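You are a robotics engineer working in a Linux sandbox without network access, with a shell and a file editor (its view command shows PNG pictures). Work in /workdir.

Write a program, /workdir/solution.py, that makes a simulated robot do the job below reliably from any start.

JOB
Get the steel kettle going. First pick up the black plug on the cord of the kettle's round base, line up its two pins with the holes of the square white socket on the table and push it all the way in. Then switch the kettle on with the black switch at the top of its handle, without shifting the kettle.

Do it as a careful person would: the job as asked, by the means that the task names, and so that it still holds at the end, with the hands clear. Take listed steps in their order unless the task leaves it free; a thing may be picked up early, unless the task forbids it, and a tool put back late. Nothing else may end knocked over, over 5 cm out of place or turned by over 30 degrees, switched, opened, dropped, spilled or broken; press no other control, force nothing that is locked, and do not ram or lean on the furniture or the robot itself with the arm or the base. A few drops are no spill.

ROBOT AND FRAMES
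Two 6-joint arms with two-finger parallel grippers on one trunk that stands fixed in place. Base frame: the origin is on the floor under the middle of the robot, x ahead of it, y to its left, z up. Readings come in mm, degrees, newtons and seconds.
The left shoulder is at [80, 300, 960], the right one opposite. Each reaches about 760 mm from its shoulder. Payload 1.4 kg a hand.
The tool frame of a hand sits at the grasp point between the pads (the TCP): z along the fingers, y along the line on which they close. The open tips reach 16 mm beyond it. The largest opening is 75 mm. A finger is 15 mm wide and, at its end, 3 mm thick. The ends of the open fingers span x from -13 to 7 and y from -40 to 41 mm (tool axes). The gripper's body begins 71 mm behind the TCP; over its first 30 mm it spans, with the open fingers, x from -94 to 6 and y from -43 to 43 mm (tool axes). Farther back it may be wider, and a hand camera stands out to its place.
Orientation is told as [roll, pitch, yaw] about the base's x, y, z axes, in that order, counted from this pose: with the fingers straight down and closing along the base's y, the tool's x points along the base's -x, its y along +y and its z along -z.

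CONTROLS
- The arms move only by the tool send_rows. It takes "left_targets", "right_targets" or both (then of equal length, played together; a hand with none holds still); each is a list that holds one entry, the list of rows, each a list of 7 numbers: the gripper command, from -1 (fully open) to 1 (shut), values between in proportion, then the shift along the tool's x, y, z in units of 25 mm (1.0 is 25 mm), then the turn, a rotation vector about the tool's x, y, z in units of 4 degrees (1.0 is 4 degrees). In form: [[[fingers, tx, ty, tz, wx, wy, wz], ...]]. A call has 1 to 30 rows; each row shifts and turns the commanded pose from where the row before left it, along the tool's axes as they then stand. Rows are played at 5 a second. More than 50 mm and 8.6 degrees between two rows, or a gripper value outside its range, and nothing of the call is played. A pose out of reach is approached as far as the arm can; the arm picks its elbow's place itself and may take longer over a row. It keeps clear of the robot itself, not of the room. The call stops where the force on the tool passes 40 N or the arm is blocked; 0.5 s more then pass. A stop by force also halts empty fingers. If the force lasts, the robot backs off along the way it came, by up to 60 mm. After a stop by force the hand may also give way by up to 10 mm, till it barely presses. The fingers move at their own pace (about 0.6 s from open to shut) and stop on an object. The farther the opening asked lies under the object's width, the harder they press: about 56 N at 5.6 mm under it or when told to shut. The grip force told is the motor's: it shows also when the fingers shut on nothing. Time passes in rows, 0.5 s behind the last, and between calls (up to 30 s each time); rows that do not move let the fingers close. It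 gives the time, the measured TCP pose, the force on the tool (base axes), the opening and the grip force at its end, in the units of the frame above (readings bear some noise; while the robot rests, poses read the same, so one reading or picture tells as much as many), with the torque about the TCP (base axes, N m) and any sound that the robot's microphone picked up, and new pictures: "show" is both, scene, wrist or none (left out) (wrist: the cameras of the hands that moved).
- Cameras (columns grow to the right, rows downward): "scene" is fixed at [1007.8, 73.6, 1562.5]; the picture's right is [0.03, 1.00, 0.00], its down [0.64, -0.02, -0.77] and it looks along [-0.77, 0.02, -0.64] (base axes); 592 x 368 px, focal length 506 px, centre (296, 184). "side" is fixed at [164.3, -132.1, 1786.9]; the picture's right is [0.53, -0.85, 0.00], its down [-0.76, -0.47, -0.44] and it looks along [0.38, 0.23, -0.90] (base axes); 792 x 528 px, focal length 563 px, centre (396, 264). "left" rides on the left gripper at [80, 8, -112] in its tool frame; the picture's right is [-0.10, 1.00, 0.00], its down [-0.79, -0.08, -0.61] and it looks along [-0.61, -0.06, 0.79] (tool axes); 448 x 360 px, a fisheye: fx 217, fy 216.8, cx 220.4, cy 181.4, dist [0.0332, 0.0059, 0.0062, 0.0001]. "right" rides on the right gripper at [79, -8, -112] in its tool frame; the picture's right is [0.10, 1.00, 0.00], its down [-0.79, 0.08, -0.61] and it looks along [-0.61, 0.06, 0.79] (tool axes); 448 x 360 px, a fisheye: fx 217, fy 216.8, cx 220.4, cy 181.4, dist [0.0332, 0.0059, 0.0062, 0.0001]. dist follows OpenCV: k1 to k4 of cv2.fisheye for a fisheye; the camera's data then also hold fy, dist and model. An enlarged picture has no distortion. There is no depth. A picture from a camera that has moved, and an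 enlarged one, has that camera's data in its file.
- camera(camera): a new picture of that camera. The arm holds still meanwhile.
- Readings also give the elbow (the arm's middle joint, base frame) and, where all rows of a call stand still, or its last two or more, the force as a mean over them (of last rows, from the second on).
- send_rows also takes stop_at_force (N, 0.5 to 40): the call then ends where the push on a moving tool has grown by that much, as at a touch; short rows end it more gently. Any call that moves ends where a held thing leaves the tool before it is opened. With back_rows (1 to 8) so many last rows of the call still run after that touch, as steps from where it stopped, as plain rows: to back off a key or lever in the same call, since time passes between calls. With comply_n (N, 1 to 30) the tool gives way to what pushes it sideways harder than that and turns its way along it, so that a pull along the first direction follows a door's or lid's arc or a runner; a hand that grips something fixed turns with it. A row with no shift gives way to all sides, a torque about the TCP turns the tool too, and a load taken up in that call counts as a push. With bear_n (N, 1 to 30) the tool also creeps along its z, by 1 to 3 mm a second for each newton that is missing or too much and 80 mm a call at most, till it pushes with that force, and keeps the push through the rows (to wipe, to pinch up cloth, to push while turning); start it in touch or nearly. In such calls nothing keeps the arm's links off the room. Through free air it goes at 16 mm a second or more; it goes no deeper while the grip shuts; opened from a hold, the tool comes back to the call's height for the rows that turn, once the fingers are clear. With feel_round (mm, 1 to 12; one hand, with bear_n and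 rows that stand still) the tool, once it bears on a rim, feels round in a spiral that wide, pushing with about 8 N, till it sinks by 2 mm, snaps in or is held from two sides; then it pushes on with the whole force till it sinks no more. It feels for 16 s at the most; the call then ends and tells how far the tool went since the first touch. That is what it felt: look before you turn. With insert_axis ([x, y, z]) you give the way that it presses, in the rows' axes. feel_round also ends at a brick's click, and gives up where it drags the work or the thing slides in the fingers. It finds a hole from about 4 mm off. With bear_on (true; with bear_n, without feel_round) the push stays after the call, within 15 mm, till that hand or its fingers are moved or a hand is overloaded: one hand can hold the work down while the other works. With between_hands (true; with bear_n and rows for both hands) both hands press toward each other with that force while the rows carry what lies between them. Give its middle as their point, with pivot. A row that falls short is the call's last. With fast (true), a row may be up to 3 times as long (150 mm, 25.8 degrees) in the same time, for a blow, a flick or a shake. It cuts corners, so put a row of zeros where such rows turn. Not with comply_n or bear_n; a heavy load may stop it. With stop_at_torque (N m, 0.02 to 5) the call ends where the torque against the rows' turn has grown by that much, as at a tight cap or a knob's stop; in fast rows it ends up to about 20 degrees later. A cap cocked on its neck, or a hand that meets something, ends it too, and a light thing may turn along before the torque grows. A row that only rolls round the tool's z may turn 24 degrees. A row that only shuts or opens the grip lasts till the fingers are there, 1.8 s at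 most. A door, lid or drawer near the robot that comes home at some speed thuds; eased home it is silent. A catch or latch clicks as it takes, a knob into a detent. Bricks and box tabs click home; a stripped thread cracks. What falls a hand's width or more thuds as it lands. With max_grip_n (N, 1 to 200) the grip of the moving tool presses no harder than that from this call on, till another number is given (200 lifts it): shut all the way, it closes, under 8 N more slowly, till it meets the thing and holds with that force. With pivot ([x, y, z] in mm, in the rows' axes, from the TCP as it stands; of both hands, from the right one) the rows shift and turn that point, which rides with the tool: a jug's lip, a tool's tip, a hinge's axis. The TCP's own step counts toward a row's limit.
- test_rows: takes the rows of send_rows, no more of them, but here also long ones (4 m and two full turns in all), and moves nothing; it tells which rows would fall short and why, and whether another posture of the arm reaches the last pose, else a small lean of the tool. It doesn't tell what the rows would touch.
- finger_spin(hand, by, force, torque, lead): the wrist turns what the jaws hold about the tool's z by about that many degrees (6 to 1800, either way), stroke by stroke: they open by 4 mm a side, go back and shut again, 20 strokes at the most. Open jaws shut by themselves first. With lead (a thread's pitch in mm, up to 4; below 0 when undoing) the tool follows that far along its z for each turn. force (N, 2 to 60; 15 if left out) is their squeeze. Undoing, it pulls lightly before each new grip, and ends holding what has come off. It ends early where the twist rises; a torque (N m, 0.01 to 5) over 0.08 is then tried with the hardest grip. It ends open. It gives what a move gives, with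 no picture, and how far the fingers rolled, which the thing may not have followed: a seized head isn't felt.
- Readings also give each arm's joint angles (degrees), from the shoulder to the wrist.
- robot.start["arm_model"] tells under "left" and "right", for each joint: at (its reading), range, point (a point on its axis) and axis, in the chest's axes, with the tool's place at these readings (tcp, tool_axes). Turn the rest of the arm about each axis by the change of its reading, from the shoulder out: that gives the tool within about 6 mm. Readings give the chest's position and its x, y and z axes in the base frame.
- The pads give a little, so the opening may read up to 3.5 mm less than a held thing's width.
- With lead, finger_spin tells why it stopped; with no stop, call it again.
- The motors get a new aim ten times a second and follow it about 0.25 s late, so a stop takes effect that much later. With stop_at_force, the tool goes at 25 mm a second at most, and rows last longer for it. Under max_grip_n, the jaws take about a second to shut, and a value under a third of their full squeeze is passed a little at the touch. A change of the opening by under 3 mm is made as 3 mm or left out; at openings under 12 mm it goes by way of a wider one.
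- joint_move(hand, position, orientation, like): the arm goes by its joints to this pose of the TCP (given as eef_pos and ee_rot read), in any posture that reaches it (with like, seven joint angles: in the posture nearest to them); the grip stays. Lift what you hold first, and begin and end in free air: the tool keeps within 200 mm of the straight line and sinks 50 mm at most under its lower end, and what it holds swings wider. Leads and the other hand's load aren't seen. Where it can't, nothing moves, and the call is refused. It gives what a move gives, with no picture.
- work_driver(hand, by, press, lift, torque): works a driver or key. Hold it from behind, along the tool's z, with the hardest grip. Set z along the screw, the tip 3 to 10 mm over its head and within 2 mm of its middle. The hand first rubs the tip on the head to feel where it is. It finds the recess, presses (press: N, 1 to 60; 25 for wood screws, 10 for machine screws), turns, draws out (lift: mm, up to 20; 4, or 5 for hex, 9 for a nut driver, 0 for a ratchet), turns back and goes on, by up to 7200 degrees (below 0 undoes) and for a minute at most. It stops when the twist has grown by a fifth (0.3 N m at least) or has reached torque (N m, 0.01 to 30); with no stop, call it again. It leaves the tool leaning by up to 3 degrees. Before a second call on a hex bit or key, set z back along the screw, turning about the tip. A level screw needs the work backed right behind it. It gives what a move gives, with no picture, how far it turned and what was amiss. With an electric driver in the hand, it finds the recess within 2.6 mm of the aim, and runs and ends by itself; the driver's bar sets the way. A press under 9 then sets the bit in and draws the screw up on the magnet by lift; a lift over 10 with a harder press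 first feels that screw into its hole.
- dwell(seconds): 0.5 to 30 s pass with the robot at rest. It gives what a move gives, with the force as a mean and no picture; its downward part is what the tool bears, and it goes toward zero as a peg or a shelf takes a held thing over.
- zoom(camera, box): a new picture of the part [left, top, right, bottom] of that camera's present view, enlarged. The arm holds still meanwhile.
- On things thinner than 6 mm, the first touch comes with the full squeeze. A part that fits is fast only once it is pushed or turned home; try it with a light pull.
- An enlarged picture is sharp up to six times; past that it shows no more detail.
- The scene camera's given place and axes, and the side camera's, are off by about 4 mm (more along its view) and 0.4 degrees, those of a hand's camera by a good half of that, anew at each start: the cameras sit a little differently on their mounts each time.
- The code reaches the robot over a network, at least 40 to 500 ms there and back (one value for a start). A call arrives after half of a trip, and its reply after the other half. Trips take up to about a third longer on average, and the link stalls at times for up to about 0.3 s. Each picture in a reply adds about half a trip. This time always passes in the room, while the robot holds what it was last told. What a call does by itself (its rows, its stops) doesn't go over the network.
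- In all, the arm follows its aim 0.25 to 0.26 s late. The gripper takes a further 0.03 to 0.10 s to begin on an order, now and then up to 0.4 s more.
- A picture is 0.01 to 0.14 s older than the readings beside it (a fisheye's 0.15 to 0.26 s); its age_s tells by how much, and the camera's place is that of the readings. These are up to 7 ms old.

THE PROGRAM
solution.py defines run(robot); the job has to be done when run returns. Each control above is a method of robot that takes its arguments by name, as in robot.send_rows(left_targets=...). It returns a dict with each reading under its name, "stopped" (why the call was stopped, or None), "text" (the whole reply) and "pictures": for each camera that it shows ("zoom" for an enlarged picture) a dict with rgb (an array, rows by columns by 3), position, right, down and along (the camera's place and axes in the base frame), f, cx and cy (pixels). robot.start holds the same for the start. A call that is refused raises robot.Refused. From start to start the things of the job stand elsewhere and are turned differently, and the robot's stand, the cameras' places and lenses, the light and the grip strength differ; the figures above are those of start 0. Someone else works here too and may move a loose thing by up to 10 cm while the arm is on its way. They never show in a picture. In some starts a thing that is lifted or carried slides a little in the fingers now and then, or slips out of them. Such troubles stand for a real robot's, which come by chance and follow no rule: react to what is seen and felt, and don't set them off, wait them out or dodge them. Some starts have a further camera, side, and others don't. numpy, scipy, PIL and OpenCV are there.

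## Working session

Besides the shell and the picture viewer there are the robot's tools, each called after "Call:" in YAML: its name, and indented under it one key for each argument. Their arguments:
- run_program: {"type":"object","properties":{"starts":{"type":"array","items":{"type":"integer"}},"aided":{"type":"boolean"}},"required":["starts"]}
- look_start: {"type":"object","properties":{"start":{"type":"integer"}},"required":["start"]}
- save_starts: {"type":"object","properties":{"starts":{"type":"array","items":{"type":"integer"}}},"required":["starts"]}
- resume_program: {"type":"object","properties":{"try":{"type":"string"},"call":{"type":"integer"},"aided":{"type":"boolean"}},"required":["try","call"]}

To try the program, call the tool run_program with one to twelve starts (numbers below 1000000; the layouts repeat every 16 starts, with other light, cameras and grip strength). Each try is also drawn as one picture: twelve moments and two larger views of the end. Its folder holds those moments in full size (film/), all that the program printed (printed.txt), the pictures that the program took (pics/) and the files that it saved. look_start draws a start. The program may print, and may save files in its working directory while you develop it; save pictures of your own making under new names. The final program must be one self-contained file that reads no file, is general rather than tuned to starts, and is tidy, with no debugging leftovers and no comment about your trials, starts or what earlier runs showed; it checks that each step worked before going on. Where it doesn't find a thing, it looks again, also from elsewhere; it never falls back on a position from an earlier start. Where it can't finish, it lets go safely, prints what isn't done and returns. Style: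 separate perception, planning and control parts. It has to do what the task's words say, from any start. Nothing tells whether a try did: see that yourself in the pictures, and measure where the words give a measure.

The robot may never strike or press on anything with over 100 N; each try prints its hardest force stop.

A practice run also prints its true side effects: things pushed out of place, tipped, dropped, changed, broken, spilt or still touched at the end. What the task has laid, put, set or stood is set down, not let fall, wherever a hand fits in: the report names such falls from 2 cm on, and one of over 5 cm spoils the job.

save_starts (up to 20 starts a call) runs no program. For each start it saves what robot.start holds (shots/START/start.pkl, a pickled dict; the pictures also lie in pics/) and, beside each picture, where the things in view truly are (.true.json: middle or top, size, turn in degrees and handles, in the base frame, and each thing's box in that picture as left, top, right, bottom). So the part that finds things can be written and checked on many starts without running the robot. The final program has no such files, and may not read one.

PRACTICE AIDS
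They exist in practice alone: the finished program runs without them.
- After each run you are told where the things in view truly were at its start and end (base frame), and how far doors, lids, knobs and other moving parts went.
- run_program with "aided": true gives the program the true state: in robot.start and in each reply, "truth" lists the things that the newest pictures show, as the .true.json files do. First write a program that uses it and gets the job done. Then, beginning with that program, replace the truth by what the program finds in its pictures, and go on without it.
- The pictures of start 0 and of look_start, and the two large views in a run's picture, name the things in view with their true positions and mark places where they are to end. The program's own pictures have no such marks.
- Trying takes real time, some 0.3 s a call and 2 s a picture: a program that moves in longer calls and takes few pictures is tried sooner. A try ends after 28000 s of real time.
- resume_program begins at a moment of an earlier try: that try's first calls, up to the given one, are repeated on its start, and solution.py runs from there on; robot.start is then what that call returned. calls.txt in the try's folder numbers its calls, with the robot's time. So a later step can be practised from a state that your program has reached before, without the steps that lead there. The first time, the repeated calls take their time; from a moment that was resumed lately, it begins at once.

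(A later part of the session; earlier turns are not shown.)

View /workdir/out/a.png

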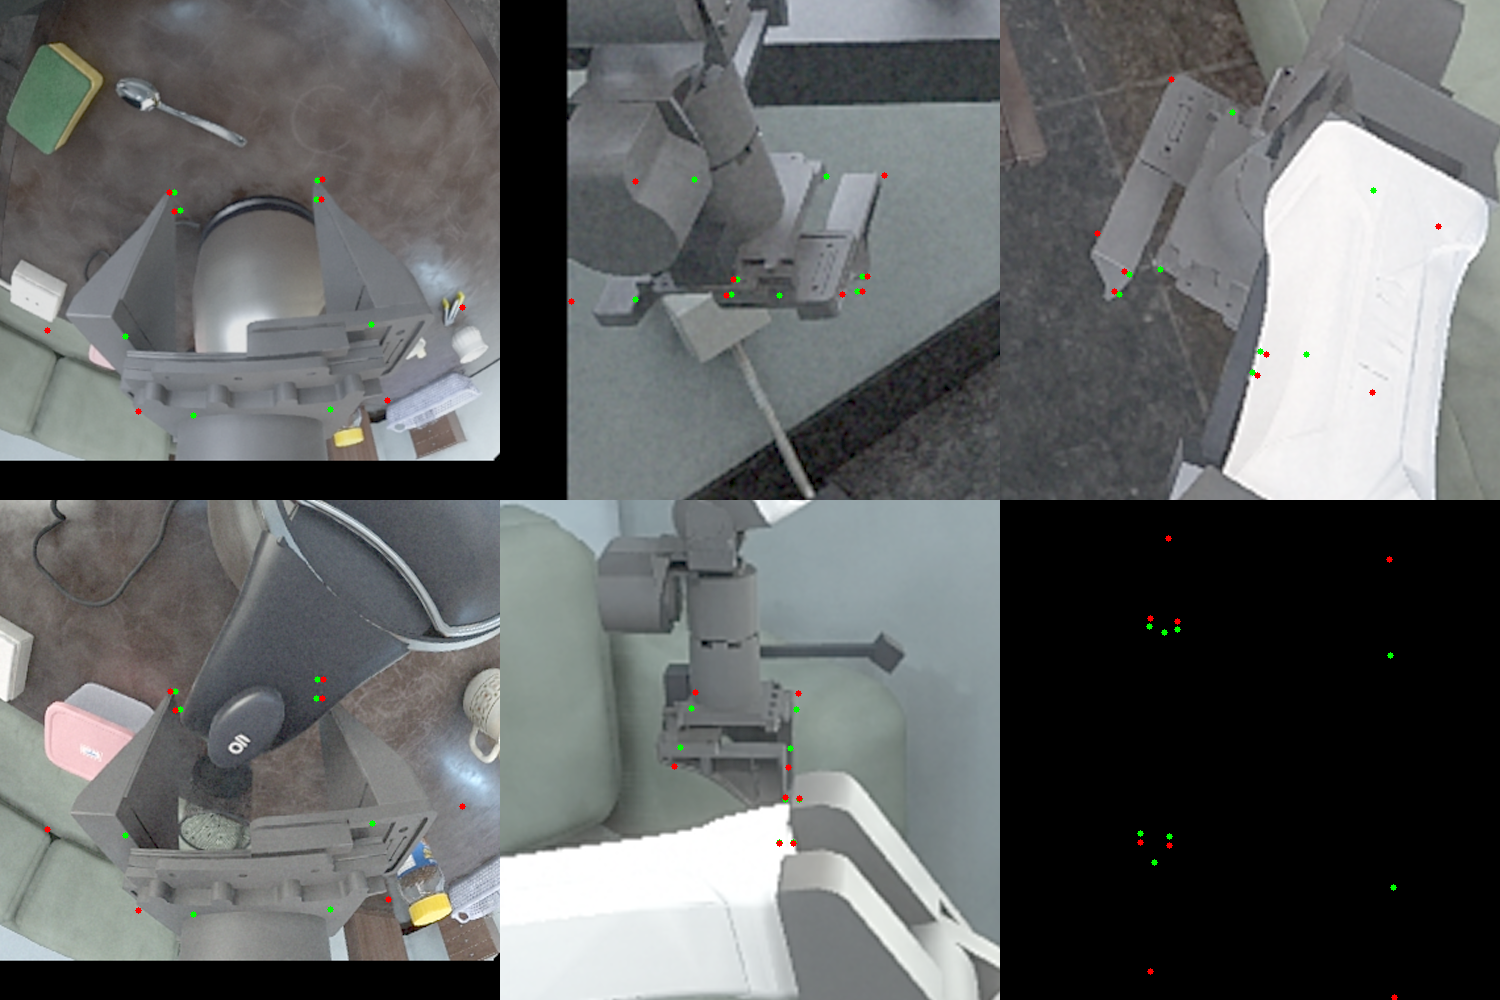

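```bash
cd /workdir/dev && wc -l src/*.py && cat src/40_plan.py src/42_grasp.py
```

```text
  154 src/10_geometry.py
  181 src/20_view.py
  116 src/22_socket.py
   48 src/24_calib.py
   54 src/26_kettle.py
  138 src/28_plug.py
  170 src/40_plan.py
  142 src/42_grasp.py
  157 src/60_control.py
  174 src/70_scout.py
  231 src/72_plugger.py
   72 src/74_switch.py
 1637 total


# ======================================================================================
# Planning
# ======================================================================================

SHELF = (np.array([30.0, 0, 819]), np.array([124.0, 425, 33]))  # the trunk's shelf: middle, half size
GAZE = turn([25, 0, 0]) @ UP  # a line of sight of the hand camera that passes the fingers
JOINT_MARGIN = 6.0  # degrees kept from the joint limits in free moves
WIDE_OPEN = 75.0
FINGER_TIP = 16.0  # how far the tips reach beyond the TCP
FINGER = np.array([[7.0, -70], [7, FINGER_TIP], [-5, FINGER_TIP], [-82, -70]])  # its outline in the tool's x and z


def finger_shapes(tool, opening):
    """The corners of the two fingers, which thicken toward their roots."""
    x, z = np.tile(FINGER, (2, 1)).T
    y = opening / 2 + np.r_[np.zeros(4), 3 + 0.35 * (FINGER_TIP - FINGER[:, 1])]
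    return [apply(tool, np.c_[x, side * y, z]) for side in (-1, 1)]


def ball_row(a, b, radius, count):
    return np.c_[np.linspace(a, b, count), np.full(count, radius)]


def hand_balls(opening):
    """Balls (x, y, z, radius in the tool frame) round the gripper's body, camera and upper fingers."""
    balls = [ball_row((-44, 0, -110), (-44, 0, -190), 35, 4), ball_row((0, 0, -127), (65, 0, -127), 15, 4),
             [(88, 0, -124, 27), (-92, 0, -100, 24)]]
    for side in (-1, 1):
        y = side * opening / 2
        balls += [ball_row((-90, 28 * side, -80), (-5, 28 * side, -80), 20, 4),
                  ball_row((-88, y + 22 * side, -60), (-2, y + 22 * side, -60), 18, 5),
                  ball_row((-45, y + 9 * side, -36), (-2, y + 9 * side, -36), 14, 3)]
    return np.concatenate(balls)


def finger_balls(opening):
    """Balls round the fingers' ends."""
    balls = []
    for side in (-1, 1):
        y = side * opening / 2
        balls += [(-3, y + 2 * side, 9, 7), (-12, y + 3 * side, -2, 8), (1, y + 3 * side, -2, 8),
                  (-22, y + 6 * side, -17, 11), (-2, y + 6 * side, -17, 11)]
    return np.array(balls, float)


def box_distance(points, middle, half):
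    beyond = np.abs(points - middle) - half
    return np.linalg.norm(np.maximum(beyond, 0), axis=-1) + np.minimum(beyond.max(-1), 0)


def straight(kinematics, start, goal):
    """Postures along the straight way between two tool poses, or None if it leaves the reach."""
    step = motion_vector(inverse(start) @ goal)
    count = int(max(np.linalg.norm(step[:3]) / 15, np.linalg.norm(step[3:]) / 5)) + 1
    postures = []
    for k in range(count, 0, -1):
        postures.insert(0, kinematics.joints(start @ motion(step * k / count)))
        if postures[0] is None:
            return None
    return np.array(postures)


class Obstacles:
    """What the arm has to keep off: the trunk's shelf, the idle hand, the socket and the kettle."""

    def __init__(self, idle_hand):
        self.boxes = [SHELF, (np.array(idle_hand) + (-10, 0, 190), np.array([110.0, 85, 210]))]
        self.socket = self.kettle = None

    def distance(self, points):
        gaps = [box_distance(points, *box) for box in self.boxes]
        if self.socket is not None:
            gaps.append(box_distance(apply(inverse(self.socket), points), (0, 0, -19), (44, 44, 19)))
        if self.kettle is not None:
            gaps.append(self.kettle_distance(points))
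        return np.min(gaps, axis=0)

    def kettle_distance(self, points):
        local = apply(inverse(self.kettle), points)
        out = np.hypot(local[..., 0], local[..., 1]) - np.interp(local[..., 2], *KETTLE_PROFILE)
        over = local[..., 2] - KETTLE_HEIGHT
        body = np.where(over > 0, np.hypot(np.maximum(out, 0), over), 0.95 * out)
        return np.min([body, box_distance(local, (90, 0, 128), (44, 17, 83)),
                       box_distance(local, (-68, 0, 178), (23, 16, 22))], axis=0)


class Planner:
    """Collision checks and joint-space paths for one arm. Postures here are true joint angles."""

    def __init__(self, kinematics, obstacles):
        self.kinematics, self.obstacles = kinematics, obstacles
        self.floor = -np.inf  # free moves stay above this height, clear of things that aren't modelled
        _, shoulder, elbow, hinge = kinematics.points[:4]
        wrist = kinematics.home_wrist
        self.link_balls = {
            1: ball_row((shoulder + elbow) / 2, elbow, 42, 4),
            2: ball_row(elbow + 60 * UP, hinge, 42, 7),
            3: np.r_[ball_row(hinge, hinge + (45, 0, -25), 44, 2), ball_row(wrist, wrist + (72, 0, 0), 42, 3)]}

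    def gaps(self, postures, opening, floor):
        """For each posture the least gap of the arm and hand, and that of the fingers' ends."""
        links = self.kinematics.links(np.atleast_2d(postures))
        tool = links[-1] @ self.kinematics.home_tool

        def gap(frames, balls):
            middles = np.einsum("nij,bj->nbi", frames[:, :3, :3], balls[:, :3]) + frames[:, None, :3, 3]
            return (np.minimum(self.obstacles.distance(middles), middles[..., 2] - floor) - balls[:, 3]).min(1)

        arm = [gap(links[i], balls) for i, balls in self.link_balls.items()]
        return np.min(arm + [gap(tool, hand_balls(opening))], axis=0), gap(tool, finger_balls(opening))

    def clearance(self, postures, opening=75):
        return np.minimum(*self.gaps(postures, opening, self.floor))

    def passable(self, a, b, opening, gap):
        """Whether the straight joint move keeps the gap; near its ends it need only be as clear as they are."""
        count = int(np.abs(b - a).max() / 1.5) + 3
        clear = self.clearance(np.linspace(a, b, count), opening)
        steps = np.arange(count)
        return np.all(clear >= np.minimum(gap, np.minimum(clear[0] + steps, clear[-1] + steps[::-1]) - 2))

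    def raised(self, q):
        """Postures above a posture, some of them leaned further to stay within reach."""
        T = self.kinematics.tool(q)
        outward = unit((T[:3, 3] - self.kinematics.points[0]) * (1, 1, 0))
        for height, (back, lean) in itertools.product((50, 120, 200, 290), ((0, 0), (0, 25), (70, 0))):
            R = turn(lean * np.cross(outward, UP)) @ T[:3, :3]
            above = self.kinematics.joints(pose(R, T[:3, 3] + height * UP - back * outward), JOINT_MARGIN)
            if above is not None:
                yield above

    def path(self, start, goal, opening=75, gap=30):
        """The shortest clear chain of postures from start to goal, or None."""
        if self.passable(start, goal, opening, gap):
            return [start, goal]
        extra = [p for t in (0, 0.33, 0.67, 1) for p in self.raised(start + t * (goal - start))]
        nodes = [start, goal] + [p for p in extra if self.clearance(p, opening)[0] > gap]
        queue, done = [(0.0, [0])], set()
        while queue:
            queue.sort(key=lambda entry: entry[0] + self.effort(nodes[entry[1][-1]], goal))
            cost, chain = queue.pop(0)
            last = chain[-1]
            if last in done or (last and not self.passable(nodes[chain[-2]], nodes[last], opening, gap)):
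                continue
            if last == 1:
                return [nodes[i] for i in chain]
            done.add(last)
            queue += [(cost + self.effort(nodes[last], nodes[i]) + 5, chain + [i])
                      for i in range(len(nodes)) if i not in done]
        return None

    def viewpoint(self, mount, point, distance, swing, lean, sideways=0):
        """A clear posture whose camera sees a point past the fingers, or None.

        swing turns the hand away from the arm's own direction to the point.
        """
        yaw = heading(point - self.kinematics.points[0]) + swing
        R = hand_pose(point, yaw, lean, sideways)[:3, :3]
        camera = point - distance * R @ mount[:3, :3] @ GAZE
        q = self.kinematics.joints(pose(R, camera - R @ mount[:3, 3]), JOINT_MARGIN)
        if q is None or self.clearance(q)[0] < 25:
            return None
        sight = np.linspace(point + 40 * unit(camera - point), camera, 20)
        return q if self.obstacles.distance(sight).min() > 12 else None

    @staticmethod
    def effort(a, b):
        return np.linalg.norm((b - a) * (1.5, 1.5, 1, 0.6, 0.6, 0.4))


PAD = np.array([-1.0, 0, 9.5])  # the middle of where the pads grip, in the tool frame
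SLEEVE_ROOM = 7.8  # what a finger keeps from the sleeve's axis
FINGER_PLAY = 26.0  # how much wider than the plug the fingers open
BEST_LEAN = 25.0  # from here the hand camera sees both pins and holes
APPROACH = 50.0  # how far from its grasp the hand starts
CARRY_HEIGHT = STANDING + 25  # of the plug's middle over the socket
ENOUGH_ROOM, AMPLE_ROOM = 5.0, 14.0
UNWINDING = 0.47  # degrees that the cord turns the plug for each mm that it is drawn out

# Ways to grip the plug, by its sides, corners or ends: the hand's turn about the pins, and how much less safe that is.
GRIPS = {0: 0, 180: 0, 48: 15, -48: 15, 41: 19, -41: 19, 55: 21, -55: 21, 90: 25, -90: 25}

# hold is the tool's pose in the plug's frame; rest is where the plug is set down, or None if it goes into the socket.
Grasp = collections.namedtuple("Grasp", "hold rest")


def hold_pose(yaw, lean):
    """The tool in the plug's frame. Across the ends the pads move aside till they clear the cord's sleeve."""
    for aside in sorted(np.arange(-30, 30.1, 0.5), key=abs):
        hold = hand_pose((aside, 0, 0), 90 + yaw, lean) @ pose(position=-PAD)
        if abs(yaw) != 90 or outside_hull(FINGER, apply(inverse(hold), PLUG_SLEEVE.mean(0))[::2]) > SLEEVE_ROOM:
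            break
    return hold


def held_width(hold):
    return 2 * np.abs(hold[:3, 1]) @ PLUG_HALF


def opening_for(hold):
    return min(held_width(hold) + FINGER_PLAY, WIDE_OPEN)


def withdrawn(tool, distance=APPROACH):
    """A tool pose drawn up along its pads, so that they pass what lies between them."""
    across = tool[:3, 1]
    return shifted(tool, distance * unit(UP - across[2] * across))


class GraspPlanner:
    """Chooses how to take the plug and how to carry it."""

    def __init__(self, planner):
        self.planner, self.kinematics, self.obstacles = planner, planner.kinematics, planner.obstacles
        self.holds = [(hold_pose(yaw, lean), handicap + 0.3 * abs(lean - BEST_LEAN))
                      for yaw, handicap in GRIPS.items() for lean in range(-45, 46, 3)]
        self.holds.sort(key=lambda entry: entry[1])

    @property
    def table(self):
        return self.obstacles.socket[2, 3] - SOCKET_HEIGHT

    def seat(self):
        """The plug's pose when it is right in, the cord toward the kettle: the other way round it would pull on it."""
        seats = [self.obstacles.socket @ pose(turn(angle * UP), PLUG_HALF[2] * UP) for angle in (0, 180)]
        return min(seats, key=lambda seat: apply(inverse(seat), self.obstacles.kettle[:3, 3])[1])

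    def through(self, tools, opening):
        """The postures along a chain of tool poses, and the room they leave to obstacles and joint limits."""
        legs = []
        for a, b in zip(tools, tools[1:]):
            legs.append(straight(self.kinematics, a, b))
            if legs[-1] is None:
                return None, -np.inf
        postures = np.concatenate(legs)
        hand, fingers = self.planner.gaps(postures, opening, self.table)
        return postures, min(hand.min(), fingers.min() + 8, 2 * min(map(self.kinematics.room, postures)) - 2)

    def room_at(self, plug, hold):
        """The room that the opened hand has in coming down to the plug."""
        return self.through([withdrawn(plug @ hold), plug @ hold], opening_for(hold))[1]

    def carry(self, plug, hold, goal):
        """The roomiest way to lift the plug and bring it over a goal: the postures and their room."""
        level = self.obstacles.socket[2, 3] + CARRY_HEIGHT
        start, end = (shifted(T, (level - T[2, 3]) * UP) for T in (plug, goal))
        shift, spin = np.split(motion_vector(inverse(start) @ end), 2)
        spins = [spin, spin - 360 * unit(spin)] if np.linalg.norm(spin) > 130 else [spin]
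        halfways = [start @ motion(np.r_[a * shift, b * s]) for s in spins for a, b in ((0.5, 0.5), (0.4, 0.15), (0.3, 0.7))]
        ways = [self.through([T @ hold for T in (plug, start, halfway, end)], held_width(hold)) for halfway in halfways]
        return max(ways, key=lambda way: min(way[1], 25))

    def best_hold(self, plug, goal):
        """The safest hold that has room to bring the plug to a goal (None if none has), and its rating."""
        best = (None, -np.inf)
        for hold, handicap in self.holds:
            if AMPLE_ROOM - handicap <= best[1]:
                break
            room = min(AMPLE_ROOM, self.room_at(plug, hold))
            if room > ENOUGH_ROOM:
                room = min(room, self.room_at(goal, hold))
            if room > ENOUGH_ROOM:
                room = min(room, self.carry(plug, hold, goal)[1])
            if room > ENOUGH_ROOM:
                best = best_of([best, (hold, room - handicap)])
        return best

    def rests(self, home):
        """Poses to set the plug down in, on the way from where it first lay to the socket, each with a handicap.

        The cord is springy: the plug stays put if it is turned as the cord unwinds, hardly if turned on the spot.
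        """
        to_socket, to_kettle = ((thing - home)[:2, 3] for thing in (self.obstacles.socket, self.obstacles.kettle))
        cord = heading(-home[:3, 1])
        for distance, most, handicap in [(d, UNWINDING * d, d / 30) for d in range(0, 151, 30)] + [(0, 75, 60)]:
            angle = cord + np.clip(wrap(heading(to_kettle) - cord), -most, most)
            place = np.r_[home[:2, 3] + distance * unit(to_socket), self.table + STANDING]
            rest = pose(turn((angle + 90) * UP), place)
            if distance == 0 or self.obstacles.distance(apply(rest, np.concatenate(PLUG_SHELL))).min() > 10:
                yield rest, handicap

    def choose(self, plug, home):
        """A grasp for plugging in; failing that, one that sets the plug down where such a grasp can be had."""
        hold, _ = self.best_hold(plug, self.seat())
        if hold is not None:
            return Grasp(hold, None)
        rated = [(None, -np.inf)]
        for rest, handicap in self.rests(home):
            if np.linalg.norm(motion_vector(inverse(plug) @ rest)) > 15:
                (hold, first), (_, second) = self.best_hold(plug, rest), self.best_hold(rest, self.seat())
                rated.append((Grasp(hold, rest), first + second - handicap))
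        return best_of(rated)[0]


SHUT_TIP = np.array([2.0, 0, FINGER_TIP])  # what touches first when the shut fingers lean forward


def switch_touch(planner):
    """The roomiest tool pose that has the shut fingers' tips on the outer half of the switch, or None."""
    kettle, rated = planner.obstacles.kettle, [(None, -np.inf)]
    for swing, lean in itertools.product(range(-60, 81, 20), range(15, 46, 5)):
        hand = hand_pose(apply(kettle, SWITCH_MARK + (5, 0, 0)), heading(kettle[:3, 0]) + swing, lean)
        touch = hand @ pose(position=-SHUT_TIP)
        postures = straight(planner.kinematics, shifted(touch, -15 * UP), shifted(touch, 40 * UP))
        if postures is not None:
            gap = planner.gaps(postures, 0, kettle[2, 3])[0].min()
            room = min(gap, 2 * min(map(planner.kinematics.room, postures)), 20)
            if room > ENOUGH_ROOM:
                rated.append((touch, room - 0.3 * abs(lean - BEST_LEAN) - 0.1 * abs(swing - 20)))
    return best_of(rated)[0]
```

```bash
cd /workdir/dev && cat src/60_control.py src/70_scout.py
```

```text
# ======================================================================================
# Control
# ======================================================================================

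JOINT_FRICTION = np.array([0.1, 0.6, 0.2, 0.2, 0.3, 0.22])  # how far a moving joint trails its aim
JOINT_STIFFNESS = np.array([80.0, 80, 80, 10, 10, 10])  # N m per radian
MOST_SAG = np.array([3.0, 3, 3, 8, 8, 3])  # an aim makes up for no more than this
ROW_UNITS = np.array([25.0, 25, 25, 4, 4, 4])


class Failure(Exception):
    """A step of the job could not be done."""


class Arm:
    """One arm. Its joints hang on springs: aim is the posture, as read, that the motors are told to hold."""

    def __init__(self, robot, side):
        self.robot, self.side = robot, side
        self.kinematics = Kinematics(robot.start, side)
        self.sounds = ""
        self.read(robot.start)
        self.aim = self.joints.copy()
        self.sag = np.zeros(6)  # how far steady loads keep the joints from their aims
        self.way = np.zeros(6)  # the way each joint last moved, from -1 to 1
        self.grip = -1.0
        self.lens = View(robot.start["pictures"][side])
        self.read_mount = inverse(self.kinematics.tool(self.joints)) @ self.lens.pose
        self.calibration = Calibration(self.kinematics, self.read_mount)

    def call(self, control, **arguments):
        try:
            return getattr(self.robot, control)(**arguments)
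        except self.robot.Refused as refusal:
            raise Failure(f"{control} was refused: {refusal}") from None

    def read(self, reply):
        R = Rotation.from_euler("xyz", reply[self.side + "_ee_rot"], degrees=True).as_matrix()
        solved = self.kinematics.joints(pose(R @ FINGERS_DOWN, reply[self.side + "_eef_pos"]), -np.inf)
        coarse = np.delete(reply[self.side + "_joint angles"], 2)
        self.joints = coarse if solved is None or np.abs(solved - coarse).max() > 1 else solved
        self.opening = reply[self.side + "_opening"]
        self.force = np.array(reply[self.side + "_force"])
        self.sounds += str(reply.get("heard") or "")

    @property
    def posture(self):
        """The true joint angles, as far as they are known."""
        return self.calibration.true_joints(self.joints)

    @property
    def tool(self):
        return self.kinematics.tool(self.posture)

    @property
    def shut(self):
        return self.grip == 1

    # ---- Moving

    def play(self, aims):
        """Send a row for each aim, and more where a step is long. A stop by the robot is a Failure."""
        chain = [self.aim]
        for aim in np.clip(aims, self.kinematics.limits[:, 0] + 1, self.kinematics.limits[:, 1] - 1):
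            step = motion_vector(inverse(self.kinematics.tool(chain[-1])) @ self.kinematics.tool(aim))
            count = int(max(np.linalg.norm(step[:3]) / 35, np.linalg.norm(step[3:]) / 6.5)) + 1
            chain += list(np.linspace(chain[-1], aim, count + 1)[1:])
        for first in range(0, len(chain) - 1, 30):
            part = np.array(chain[first:first + 31])
            tools = self.kinematics.tool(part)
            rows = [[self.grip, *(motion_vector(inverse(a) @ b) / ROW_UNITS).tolist()] for a, b in zip(tools, tools[1:])]
            reply = self.call("send_rows", **{self.side + "_targets": [rows]})
            self.read(reply)
            self.aim = part[-1]
            if reply["stopped"] or "out of reach" in reply["text"]:
                self.aim, self.sag, self.way = self.joints.copy(), np.zeros(6), np.zeros(6)
                raise Failure(reply["stopped"] or "a pose was out of reach")

    def follow(self, postures, speed=120, learn=1.0):
        """Go through true postures at about speed mm/s, aiming past them by the sag and the friction.

        learn is the share of the remaining miss that is then put down to sag.
        """
        corners = self.calibration.read_joints(np.array([self.posture, *postures]))
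        dense = np.concatenate([np.linspace(a, b, 25) for a, b in zip(corners, corners[1:])])
        tools = self.kinematics.tool(dense)
        turns = Rotation.from_matrix(tools[:, :3, :3])
        steps = np.maximum(np.linalg.norm(np.diff(tools[:, :3, 3], axis=0), axis=1),
                           5 * np.degrees((turns[:-1].inv() * turns[1:]).magnitude()))
        run = np.r_[0, np.cumsum(steps + 1e-9)]
        count = int(np.ceil(run[-1] / (speed / 5))) + 2
        pace = np.minimum(1, np.minimum(np.arange(count) + 1, count - np.arange(count)) / 3)
        marks = np.r_[0, np.cumsum(pace)] / pace.sum() * run[-1]
        rows = np.array([np.interp(marks, run, joint) for joint in dense.T]).T
        aims = []
        for before, joints in zip(rows, rows[1:]):
            self.way = np.clip(self.way + (joints - before) / 0.12, -1, 1)
            aims.append(joints + self.sag + self.way * JOINT_FRICTION)
        self.play(aims)
        self.sag = np.clip(self.sag + learn * (rows[-1] - self.joints), -MOST_SAG, MOST_SAG)

    def move(self, T, speed=50, learn=1.0):
        """Go straight to a tool pose."""
        postures = straight(self.kinematics, self.tool, T)
        if postures is None:
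            raise Failure("a straight move is out of reach")
        self.follow(postures, speed, learn)

    def settle(self, T, tolerance=1.0, tries=5):
        """Close in on a nearby tool pose; returns the distance that is left."""
        for _ in range(tries):
            off = motion_vector(inverse(self.tool) @ T)
            if np.linalg.norm(off[:3]) < tolerance and np.linalg.norm(off[3:]) < tolerance:
                break
            self.move(T, 30, learn=0.5)
        return np.linalg.norm(T[:3, 3] - self.tool[:3, 3])

    def press(self, force, point, about=None):
        """Push with a force at a point, by aiming past the tool pose about (the present one if left out)."""
        posture = self.posture if about is None else self.kinematics.joints(about)
        if posture is None:
            raise Failure("a push is out of reach")
        torques = self.kinematics.jacobian(posture, point)[:3].T @ force / 1000
        slack = self.calibration.read_joints(posture) + self.sag + self.way * JOINT_FRICTION
        self.play(np.linspace(self.aim, slack + np.degrees(torques / JOINT_STIFFNESS), 6)[1:])

    def relax(self):
        """Stop pushing. The arm springs back meanwhile, so this takes a few goes."""
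        self.way = np.zeros(6)
        for _ in range(3):
            self.press(np.zeros(3), self.tool[:3, 3])

    def set_opening(self, opening):
        self.grip = 1 - 2 * opening / WIDE_OPEN
        self.play([self.aim] * 3)

    # ---- Looking

    def place(self, view):
        """Give a hand camera's view its calibrated pose."""
        solved = self.kinematics.joints(view.pose @ inverse(self.read_mount), -np.inf)
        view.joints = self.joints if solved is None else solved
        view.pose = self.calibration.camera(view.joints)
        return view

    def picture(self):
        return self.place(View(self.call("camera", camera=self.side)["pictures"][self.side]))

    def close_up(self, point, radius):
        """An enlarged view of a ball round a point."""
        camera = self.calibration.camera(self.joints)
        middle = np.clip(self.lens.project(point, camera), 0, self.lens.size)
        half = max(self.lens.focal[0] * np.arctan2(radius, np.linalg.norm(point - camera[:3, 3])), 12)
        box = [int(v) for v in np.r_[np.maximum(middle - half, 0), np.minimum(middle + half + 1, self.lens.size)]]
        return self.place(View(self.call("zoom", camera=self.side, box=box)["pictures"]["zoom"]))


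# ======================================================================================
# The job
# ======================================================================================

LOOKOUT_HEIGHT = 1030.0  # of the TCP while the table is still unknown
LOOKOUT_FLOOR = 965.0
WORK_HEIGHT = 760.0  # only a first guess; the holes' spacing gives the socket's real height
CORD_REACH = 520.0  # how far from the kettle the plug is looked for

# Stances of the camera: distance, swing, lean and sideways lean.
FAR_STANCES = [(440, 0, 30), (470, 0, 40), (450, 25, 30), (450, -25, 30), (460, 0, 30, 20), (460, 0, 30, -20)]
NEAR_STANCES = [(220, 0, 30), (220, 0, 45), (220, 40, 35), (220, -40, 35), (220, 0, 35, 25), (220, 0, 35, -25)]
KETTLE_STANCES = [(260, 0, 25), (260, -35, 28), (260, 35, 28), (300, 15, 40), (300, -15, 15)]
SEARCH_STANCES = [(330, 0, 10), (330, 0, 20), (330, 40, 15), (400, 0, 20), (400, 40, 20), (400, 0, 30)]


class Scout:
    """Carries the hand camera about to find and measure the socket, the kettle and the plug."""

    def __init__(self, arm, planner):
        self.arm, self.planner, self.things = arm, planner, planner.obstacles
        self.foot = arm.kinematics.points[0] * (1, 1, 0)

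    def go(self, posture):
        """Move to a posture by a clear path; False if there is none."""
        path = None if posture is None else self.planner.path(self.arm.posture, posture, self.arm.opening)
        if path is not None:
            self.arm.follow(path[1:], 150)
        elif posture is not None: print('no path', posture)  # DEV
        return path is not None

    def rise(self):
        """Lift the hand from its starting pose, leaning it as it nears the top of its reach."""
        start = self.arm.tool
        self.arm.move(shifted(start, 22 * UP), 40)
        self.arm.move(hand_pose(start[:3, 3] + 70 * UP, 0, 12), 60)
        self.arm.move(hand_pose(np.r_[start[:2, 3], LOOKOUT_HEIGHT - 10], 0, 25), 100)

    def back_off(self):
        """Draw the hand up from what it touched; at the edge of its reach, back along the fingers as well."""
        arm = self.arm
        arm.relax()
        for up, back in ((APPROACH, 0), (30, 20), (10, 35), (25, 0), (12, 0)):
            postures = straight(arm.kinematics, arm.tool, withdrawn(arm.tool, up) @ pose(position=-back * UP))
            if postures is not None:
                arm.follow(postures, 40)
                return

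    def panorama(self, height):
        """Wide views from high up, each with the places at a height that it shows within reach."""
        self.planner.floor = LOOKOUT_FLOOR
        around = level_grid(700, 8)
        places = self.foot + height * UP + around[(around[:, 0] > 90) & (np.linalg.norm(around, axis=1) < 700)]
        for (reach, lean), yaw in itertools.product(((290, 30), (350, 24), (250, 38)), (0, -35, -65, 35, 70)):
            T = hand_pose(self.foot + reach * direction(yaw) + LOOKOUT_HEIGHT * UP, yaw, lean)
            if self.go(self.arm.kinematics.joints(T, JOINT_MARGIN)):
                view = self.arm.picture()
                yield view, places[view.shows(view.project(places), 8)]

    def close_ups(self, point, radius, stances):
        """Enlarged views of a point from those of the stances that the arm can take."""
        for stance in stances:
            if self.go(self.planner.viewpoint(self.arm.calibration.mount, point, *stance)):
                yield self.arm.close_up(point, radius)

    # ---- The socket

    def find_socket(self):
        TAG[0] = 'survey'  # DEV
        for wide, places in self.panorama(WORK_HEIGHT):
            for place in white_patches(wide, places):
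                view = self.arm.close_up(place, 100)
                socket = measure_socket(view, pose(position=place), yaw_known=False)
                if socket is not None:
                    self.arm.calibration.add(view, socket)
                    return
        raise Failure("the socket was not found")

    def calibrate(self, stances):
        TAG[0] = 'calib'  # DEV
        calibration = self.arm.calibration
        for view in self.close_ups(calibration.socket[:3, 3] - 10 * UP, 90, stances):
            socket = measure_socket(view, calibration.socket)
            if socket is not None:
                calibration.add(view, socket)
        self.things.socket = calibration.socket
        print('calibrated', len(calibration.sightings), self.arm.kinematics.offsets, calibration.socket[:3, 3]); EXTRA.update(offsets=self.arm.kinematics.offsets, mount=calibration.mount, S=calibration.socket)  # DEV

    # ---- The kettle

    def find_kettle(self):
        """Measure the kettle where it was last seen, or else search the table for it."""
        TAG[0] = 'kettle'  # DEV
        table = self.things.socket[2, 3] - SOCKET_HEIGHT
        last = [] if self.things.kettle is None else [np.r_[self.things.kettle[:2, 3], table]]
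        spotted = (places[lid_scores(view, places).argmax()] for view, places in self.panorama(table))
        for place in itertools.chain(last, spotted):
            kettle = self.measure_kettle(place)
            if kettle is not None:
                self.things.kettle, self.planner.floor = kettle, table + 75
                return
        raise Failure("the kettle was not found")

    def measure_kettle(self, place):
        """The pose of the kettle near a place, from its lid and the sign on its switch; None if it isn't there."""
        around = level_grid(114, 1)
        around = around[np.abs(np.linalg.norm(around, axis=1) - SWITCH_MARK[0]) < 14] + SWITCH_MARK[2] * UP
        places, lids, sightings = place + level_grid(40, 2), [], []
        for view in self.close_ups(place + KETTLE_HEIGHT * UP, 140, KETTLE_STANCES):
            scores = lid_scores(view, places)
            lid = places[scores.argmax()]
            pixel = find_mark(view, lid + around) if scores.max() > 0.12 else None
            print('   lid', round(scores.max(), 2), lid, pixel)  # DEV
            if pixel is not None:
                lids.append(lid)
                sightings.append((view, pixel))
            for three in itertools.combinations(sightings, 3):
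                mark, miss = triangulate(three)
                print('   mark', mark, miss)  # DEV
                if miss < 4:
                    rotation = turn(heading(mark - np.median(lids, axis=0)) * UP)
                    return pose(rotation, mark - rotation @ SWITCH_MARK)
        return None

    # ---- The plug

    def find_plug(self, last):
        """Search for the plug, beginning where it last was, and measure its pose."""
        TAG[0] = 'plug'  # DEV
        for place in self.spot_plug(last):
            plug = self.measure_plug(place)
            if plug is not None:
                return plug
        raise Failure("the plug was not found")

    def spot_plug(self, last):
        """Places that look like the plug, tile by tile: on the table within the cord's reach, and on the socket."""
        socket, kettle = self.things.socket[:3, 3], self.things.kettle[:3, 3]
        between = (socket + kettle) / 2
        first = between - 75 * unit(between * (1, 1, 0)) if last is None else last
        first = np.r_[first[:2], socket[2] - SOCKET_HEIGHT + STANDING]
        tiles = [tile for tile in first + level_grid(700, 140) if np.linalg.norm(tile - kettle) < CORD_REACH]
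        tiles.sort(key=lambda tile: np.linalg.norm(tile - first) + 0.2 * np.linalg.norm(tile - socket))
        tiles.insert(1 if np.linalg.norm(first - socket) < 80 else 4, socket + STANDING * UP)
        for tile in tiles:
            TAG[0] = 'tile'  # DEV
            for view in itertools.islice(self.close_ups(tile, 125, SEARCH_STANCES), 1):
                poses, scores = spot_plugs(view, tile + level_grid(100, 50), 24, UPRIGHT)
                print('   tile', tile, 'T')  # DEV
                TAG[0] = 'plug'  # DEV
                yield from poses[best_apart(poses[:, :3, 3], scores, 30, 4 if tile is tiles[0] else 2), :3, 3]

    def measure_plug(self, place):
        """The pose of the plug near a place, once two views agree on it; None if none do."""
        found, scores = [], []
        for swing in (0, 45, -45, 85, -85, 20):
            stances = [(220, swing, 15), (240, swing, 25), (300, swing, 15), (380, swing, 20)]
            for view in itertools.islice(self.close_ups(place, 60, stances), 1):
                plug, score = recognise_plug(view, place)
                show('plug', view, plug, score)  # DEV
                scores.append(score)
                if score > GOOD_FIT:
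                    for other in found:
                        apart = motion_vector(inverse(other) @ plug)
                        if np.linalg.norm(apart[:3]) < 12 and np.linalg.norm(apart[3:]) < 12:
                            return other @ motion(apart / 2)
                    found.append(plug)
                if score == max(scores):
                    place = plug[:3, 3]
            if scores and not found and (len(scores) > 1 or scores[0] < 0.62):
                break
        return None
```

```bash
cd /workdir/dev && cat src/72_plugger.py src/74_switch.py; cat build.sh
```

```text
LOOSE_SPREAD = pose_spread((3, 3, 3), (5, 3, 4))  # how far a loose plug may be from its last measure
SEATED = 2.0  # a plug that seems to stand less proud than this is right in
ENTERED = 3.5  # pins that seem to reach this far under the socket's face are in the holes


class Plugger:
    """Picks the plug up and pushes it into the socket."""

    def __init__(self, arm, scout):
        self.arm, self.scout, self.things = arm, scout, scout.things
        self.grasps = GraspPlanner(scout.planner)
        self.seat = self.grasps.seat()
        self.hold = None  # the tool's pose in the plug's frame, while the plug is held
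        self.home = None  # the pose that the plug was first found in
        self.last = None  # where the plug last was
        self.offset = None  # the plug's pose in the frame of its seat, when last seen at the socket
        self.drift = np.eye(4)  # how far off the socket last seemed: the arm bends under load

    def plug_in(self):
        for _ in range(8):
            plug = self.locate()
            if self.seated():
                return
            try:
                self.advance(plug)
            except Failure as failure:
                print(f"Trying again: {failure}.")
            self.let_go()
        if self.inspect() is None or not self.seated():
            raise Failure("the plug did not go in")

    def locate(self):
        """The free plug's pose, in the socket or wherever else it is."""
        at_socket = self.last is not None and np.hypot(*(self.last - self.seat[:3, 3])[:2]) < 40
        plug = self.inspect() if at_socket else None
        if plug is None:
            self.offset = None
            plug = self.scout.find_plug(self.last)
            self.scout.find_kettle()
        if self.home is None:
            self.home = plug
        self.last = plug[:3, 3]
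        return plug

    def advance(self, plug):
        """Take the plug and get as far with it as one grasp allows."""
        EXTRA.setdefault('plans', []).append((plug, self.things.socket, self.things.kettle))  # DEV
        grasp = self.grasps.choose(plug, self.home)
        if grasp is None:
            raise Failure("the plug lies where the hand can't take it")
        print('grasp yaw', round(wrap(heading(grasp.hold[:3, 1]) - 180)), 'lean', round(np.degrees(np.arcsin(-grasp.hold[2, 0]))), 'tilt', round(angle_between(plug[:3, 2], UP)), 'cord', round(heading(-plug[:3, 1])))  # DEV
        self.take(plug, grasp.hold)
        if grasp.rest is not None:
            self.set_down([grasp.rest])
            return
        if not self.entered():
            self.carry([self.seat])
            self.find_holes()
        self.push_home()

    # ---- Keeping track of the plug

    @property
    def held(self):
        return self.arm.tool @ inverse(self.hold)

    def gripping(self):
        return self.hold is not None and 20 < self.arm.opening < 60

    def pins(self):
        """Where the pins' ends were last seen, counted from the mouths of the holes."""
        return apply(self.offset, PIN_TIPS.mean(0)) + PLUG_HALF[2] * UP

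    def entered(self):
        return self.offset is not None and self.pins()[2] < -ENTERED and np.hypot(*self.pins()[:2]) < 5

    def seated(self):
        return self.entered() and self.offset[2, 3] < SEATED

    def refit(self, guess, spread, view=None):
        view = view or self.arm.close_up(guess[:3, 3], 50)
        plug, score = refit_plug(view, guess, spread)
        show('refit', view, plug, score, guess)  # DEV
        if score < GOOD_FIT:
            raise Failure("the plug isn't where it should be")
        return plug

    def check_hold(self, view=None):
        """Measure how the plug now sits between the pads, where it can slide and tip but hardly twist."""
        if not self.gripping():
            raise Failure("the fingers don't have the plug")
        twist = 0.6 if self.arm.opening < 42 else 3
        spread = pose_spread((1.5, 3, 3), (5, twist, twist), np.roll(self.hold[:3, :3], -1, axis=1))
        self.hold = inverse(self.refit(self.held, spread, view)) @ self.arm.tool

    def sight(self):
        """Measure the held plug and the socket in one picture, so that the arm's errors cancel."""
        socket = self.drift @ self.things.socket
        view = self.arm.close_up(socket[:3, 3] + 10 * UP, 78)
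        self.check_hold(view)
        covers = finger_shapes(self.arm.tool, self.arm.opening) + [apply(self.held, part) for part in PLUG_SHELL]
        socket = refit_socket(view, socket, covers)
        if socket is None:
            raise Failure("the socket isn't where it should be")
        self.drift = socket @ inverse(self.things.socket)
        self.offset = inverse(self.drift @ self.seat) @ self.held
        print('   sight', self.pins().round(1), turn_vector(self.offset[:3, :3]).round(1), 'F', self.arm.force.round())  # DEV

    def inspect(self):
        """The pose of the free plug if it stands in the socket's holes, else None."""
        TAG[0] = 'free'  # DEV
        covers = [apply(self.seat, np.r_[part, part + PIN_LENGTH * UP]) for part in PLUG_SHELL]
        for view in self.scout.close_ups(self.seat[:3, 3], 85, NEAR_STANCES + FAR_STANCES[:1]):
            socket = refit_socket(view, self.things.socket, covers)
            if socket is not None:
                seat = socket @ inverse(self.things.socket) @ self.seat
                plug, score = fit_entered_plug(view, seat)
                self.offset = inverse(seat) @ plug
                show('refit', view, plug, score); print('inspect', round(score, 2), self.offset[:3, 3].round(1))  # DEV
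                if score > GOOD_FIT and self.entered():
                    return self.seat @ self.offset
        return None

    # ---- Taking, carrying and letting go

    def take(self, plug, hold):
        """Come down over the plug, looking again on the way, and shut the fingers on it."""
        TAG[0] = 'take'  # DEV
        arm = self.arm
        arm.set_opening(opening_for(hold))
        if not self.scout.go(arm.kinematics.joints(withdrawn(plug @ hold))):
            raise Failure("there is no way to the plug")
        arm.settle(withdrawn(plug @ hold), 4)
        for distance in (24, 0):
            plug = self.refit(plug, LOOSE_SPREAD)
            arm.move(withdrawn(plug @ hold, distance), 40, learn=0.5)
        for _ in range(3):
            plug = self.refit(plug, LOOSE_SPREAD)
            miss = apply(plug @ hold, PAD) - apply(arm.tool, PAD)
            if np.linalg.norm(miss) < 2.5:
                break
            arm.move(shifted(arm.tool, miss), 30, learn=0.5)
        arm.set_opening(0)
        self.hold, self.drift = inverse(self.refit(plug, LOOSE_SPREAD)) @ arm.tool, np.eye(4)
        if abs(arm.opening - held_width(self.hold)) > 5:
            self.release()
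            raise Failure("the fingers missed the plug")
        print('held', arm.opening, motion_vector(hold @ inverse(self.hold)).round(1))  # DEV

    def carry(self, goals):
        """Carry the plug to above the first of the goals that there is room for, and return that goal."""
        TAG[0] = 'carry'  # DEV
        for goal in goals:
            postures, room = self.grasps.carry(self.held, self.hold, goal)
            if min(room, self.grasps.room_at(goal, self.hold)) > -2:
                self.arm.follow(postures, 60)
                self.check_hold()
                print('carried', round(heading(-goal[:3, 1])), 'lean', round(angle_between(self.hold[:3, 2], -UP)), 'pad', apply(self.hold, PAD).round(1), self.arm.opening)  # DEV
                return goal
        raise Failure("there is no room to carry the plug")

    def set_down(self, rests):
        rest = self.carry(rests)
        TAG[0] = 'down'  # DEV
        self.arm.move(shifted(rest, 15 * UP) @ self.hold, 40)
        self.arm.move(shifted(rest, -2 * UP) @ self.hold, 20, learn=0)
        self.release()

    def release(self):
        """Open the fingers, first only a little, so that the cord can't fling the plug."""
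        if self.hold is not None:
            self.last, self.hold = self.held[:3, 3], None
        width = self.arm.opening
        self.arm.relax()
        for opening in (width + 5, max(width + FINGER_PLAY, 60)):
            self.arm.set_opening(min(opening, WIDE_OPEN))

    def let_go(self):
        """Free the hand and draw it back. A held plug is first set down, unless it stands in the socket."""
        if self.gripping() and not self.entered():
            try:
                self.set_down(rest for rest, _ in self.grasps.rests(self.home))
            except Failure as failure:
                print(f"While setting the plug down: {failure}.")
        if self.arm.shut:
            self.release()
        self.scout.back_off()

    # ---- Plugging in

    def find_holes(self):
        """Dab the pins on the socket, each time making up for the last miss, till they sink into the holes."""
        TAG[0] = 'peck'  # DEV
        arm, seat = self.arm, self.seat
        arm.move(shifted(seat, (PIN_LENGTH + 15) * UP) @ self.hold, 30)
        self.sight()
        touch = self.drift @ shifted(seat, PIN_LENGTH * UP) @ self.hold
        for _ in range(25):
            arm.move(shifted(touch, 7 * UP), 30, learn=0)
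            arm.move(shifted(touch, -3 * UP), 20, learn=0)
            print('peck')  # DEV
            self.sight()
            if not self.entered() and self.pins()[2] < 0.5 and np.hypot(*self.pins()[:2]) < 2.2:
                arm.press(-5 * UP, self.held[:3, 3])
                self.sight()
            if self.entered():
                return
            miss = np.r_[0.7 * self.pins()[:2], max(self.pins()[2], 0)]
            touch = shifted(touch, -seat[:3, :3] @ miss)
            if np.linalg.norm(turn_vector(self.offset[:3, :3])) > 2.5:
                touch = self.righted(touch)
        raise Failure("the pins don't find the holes")

    def righted(self, tool):
        """A tool pose turned so as to undo the plug's tilt, about where the pins meet the socket's face."""
        pivot = pose(position=-(self.offset[2, 3] + PLUG_HALF[2]) * UP)
        return tool @ inverse(self.hold) @ pivot @ pose(self.offset[:3, :3].T) @ inverse(pivot) @ self.hold

    def push_home(self):
        """Push harder and harder, keeping the plug upright, till it snaps in."""
        TAG[0] = 'push'  # DEV
        arm = self.arm
        arm.sounds = ""
        for force in (6, 9, 12, 16, 20, 24, 28, 31, 33):
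            arm.press(-force * UP, self.held[:3, 3], self.righted(arm.tool))
            print('push', force, arm.sounds)  # DEV
            self.sight()
            if self.seated() and "snap" in arm.sounds:
                break


class Switcher:
    """Presses the kettle's switch down with the shut fingers."""

    def __init__(self, arm, scout):
        self.arm, self.scout, self.things = arm, scout, scout.things

    def switch_on(self):
        for _ in range(4):
            self.arm.set_opening(WIDE_OPEN)
            self.scout.find_kettle()
            try:
                self.press()
            except Failure as failure:
                print(f"Trying again: {failure}.")
            self.scout.back_off()
            self.arm.set_opening(WIDE_OPEN)
            if self.lamp_lit():
                return
        raise Failure("the kettle's lamp does not light up")

    def lamp_lit(self):
        TAG[0] = 'lamp'  # DEV
        kettle = self.things.kettle
        views = self.scout.close_ups(apply(kettle, PILOT_LAMP), 70, KETTLE_STANCES[:3])
        return any(lamp_is_lit(view, kettle) for view in views)

    def press(self):
        TAG[0] = 'switch'  # DEV
        arm, kettle = self.arm, self.things.kettle
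        touch = switch_touch(self.scout.planner)
        if touch is None or not self.scout.go(arm.kinematics.joints(shifted(touch, 40 * UP))):
            raise Failure("there is no way to the switch")
        arm.set_opening(0)
        mark = apply(kettle, SWITCH_MARK)
        for height in (20, 10, 6):
            view = arm.close_up(mark, 50)
            pixel = find_mark(view, mark + level_grid(12, 0.5))
            if pixel is None:
                raise Failure("the switch isn't where it should be")
            ray = view.rays(pixel)
            shift = view.position + ray * (ray @ (mark - view.position)) - mark
            print('   mark shift', shift)  # DEV
            mark, touch = mark + shift, shifted(touch, shift)
            arm.settle(shifted(touch, height * UP), 1.5)
        arm.move(touch, 12, learn=0)
        way = -unit(UP + 0.15 * kettle[:3, 0])
        for force in (2, 2, 3, 4, 5, 7, 9, 11, 14, 17, 20, 24, 28):
            arm.press(force * way, apply(arm.tool, SHUT_TIP))
            view = arm.close_up(mark, 60)
            print('press', force, arm.tool[:3, 3] - touch[:3, 3], arm.force, truth('kettle switch'))  # DEV
            if lamp_is_lit(view, kettle) or touch[2, 3] - arm.tool[2, 3] > SWITCH_TRAVEL + 4 + 0.5 * force:
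                return


def run(robot):
    arm = Arm(robot, "left")
    scout = Scout(arm, Planner(arm.kinematics, Obstacles(robot.start["right_eef_pos"])))
    undone = "the plug is not in the socket and the kettle is not switched on"
    try:
        scout.rise()
        scout.find_socket()
        scout.calibrate(FAR_STANCES)
        scout.find_kettle()
        scout.calibrate(NEAR_STANCES)
        Plugger(arm, scout).plug_in()
        undone = "the plug is in, but the kettle is not switched on"
        Switcher(arm, scout).switch_on()
        print("The plug is in and the kettle's lamp is lit.")
    except Failure as failure:
        print(f"Not done: {undone} ({failure}).")
#!/bin/bash
cd /workdir/dev
if [ "$1" = final ]; then cat src/*.py | grep -v '# DEV$' > ../solution.py; else cat src/*.py $1 rec.py > ../solution.py; fi
python -m py_compile ../solution.py && wc -l ../solution.py; rm -rf ../__pycache__
```

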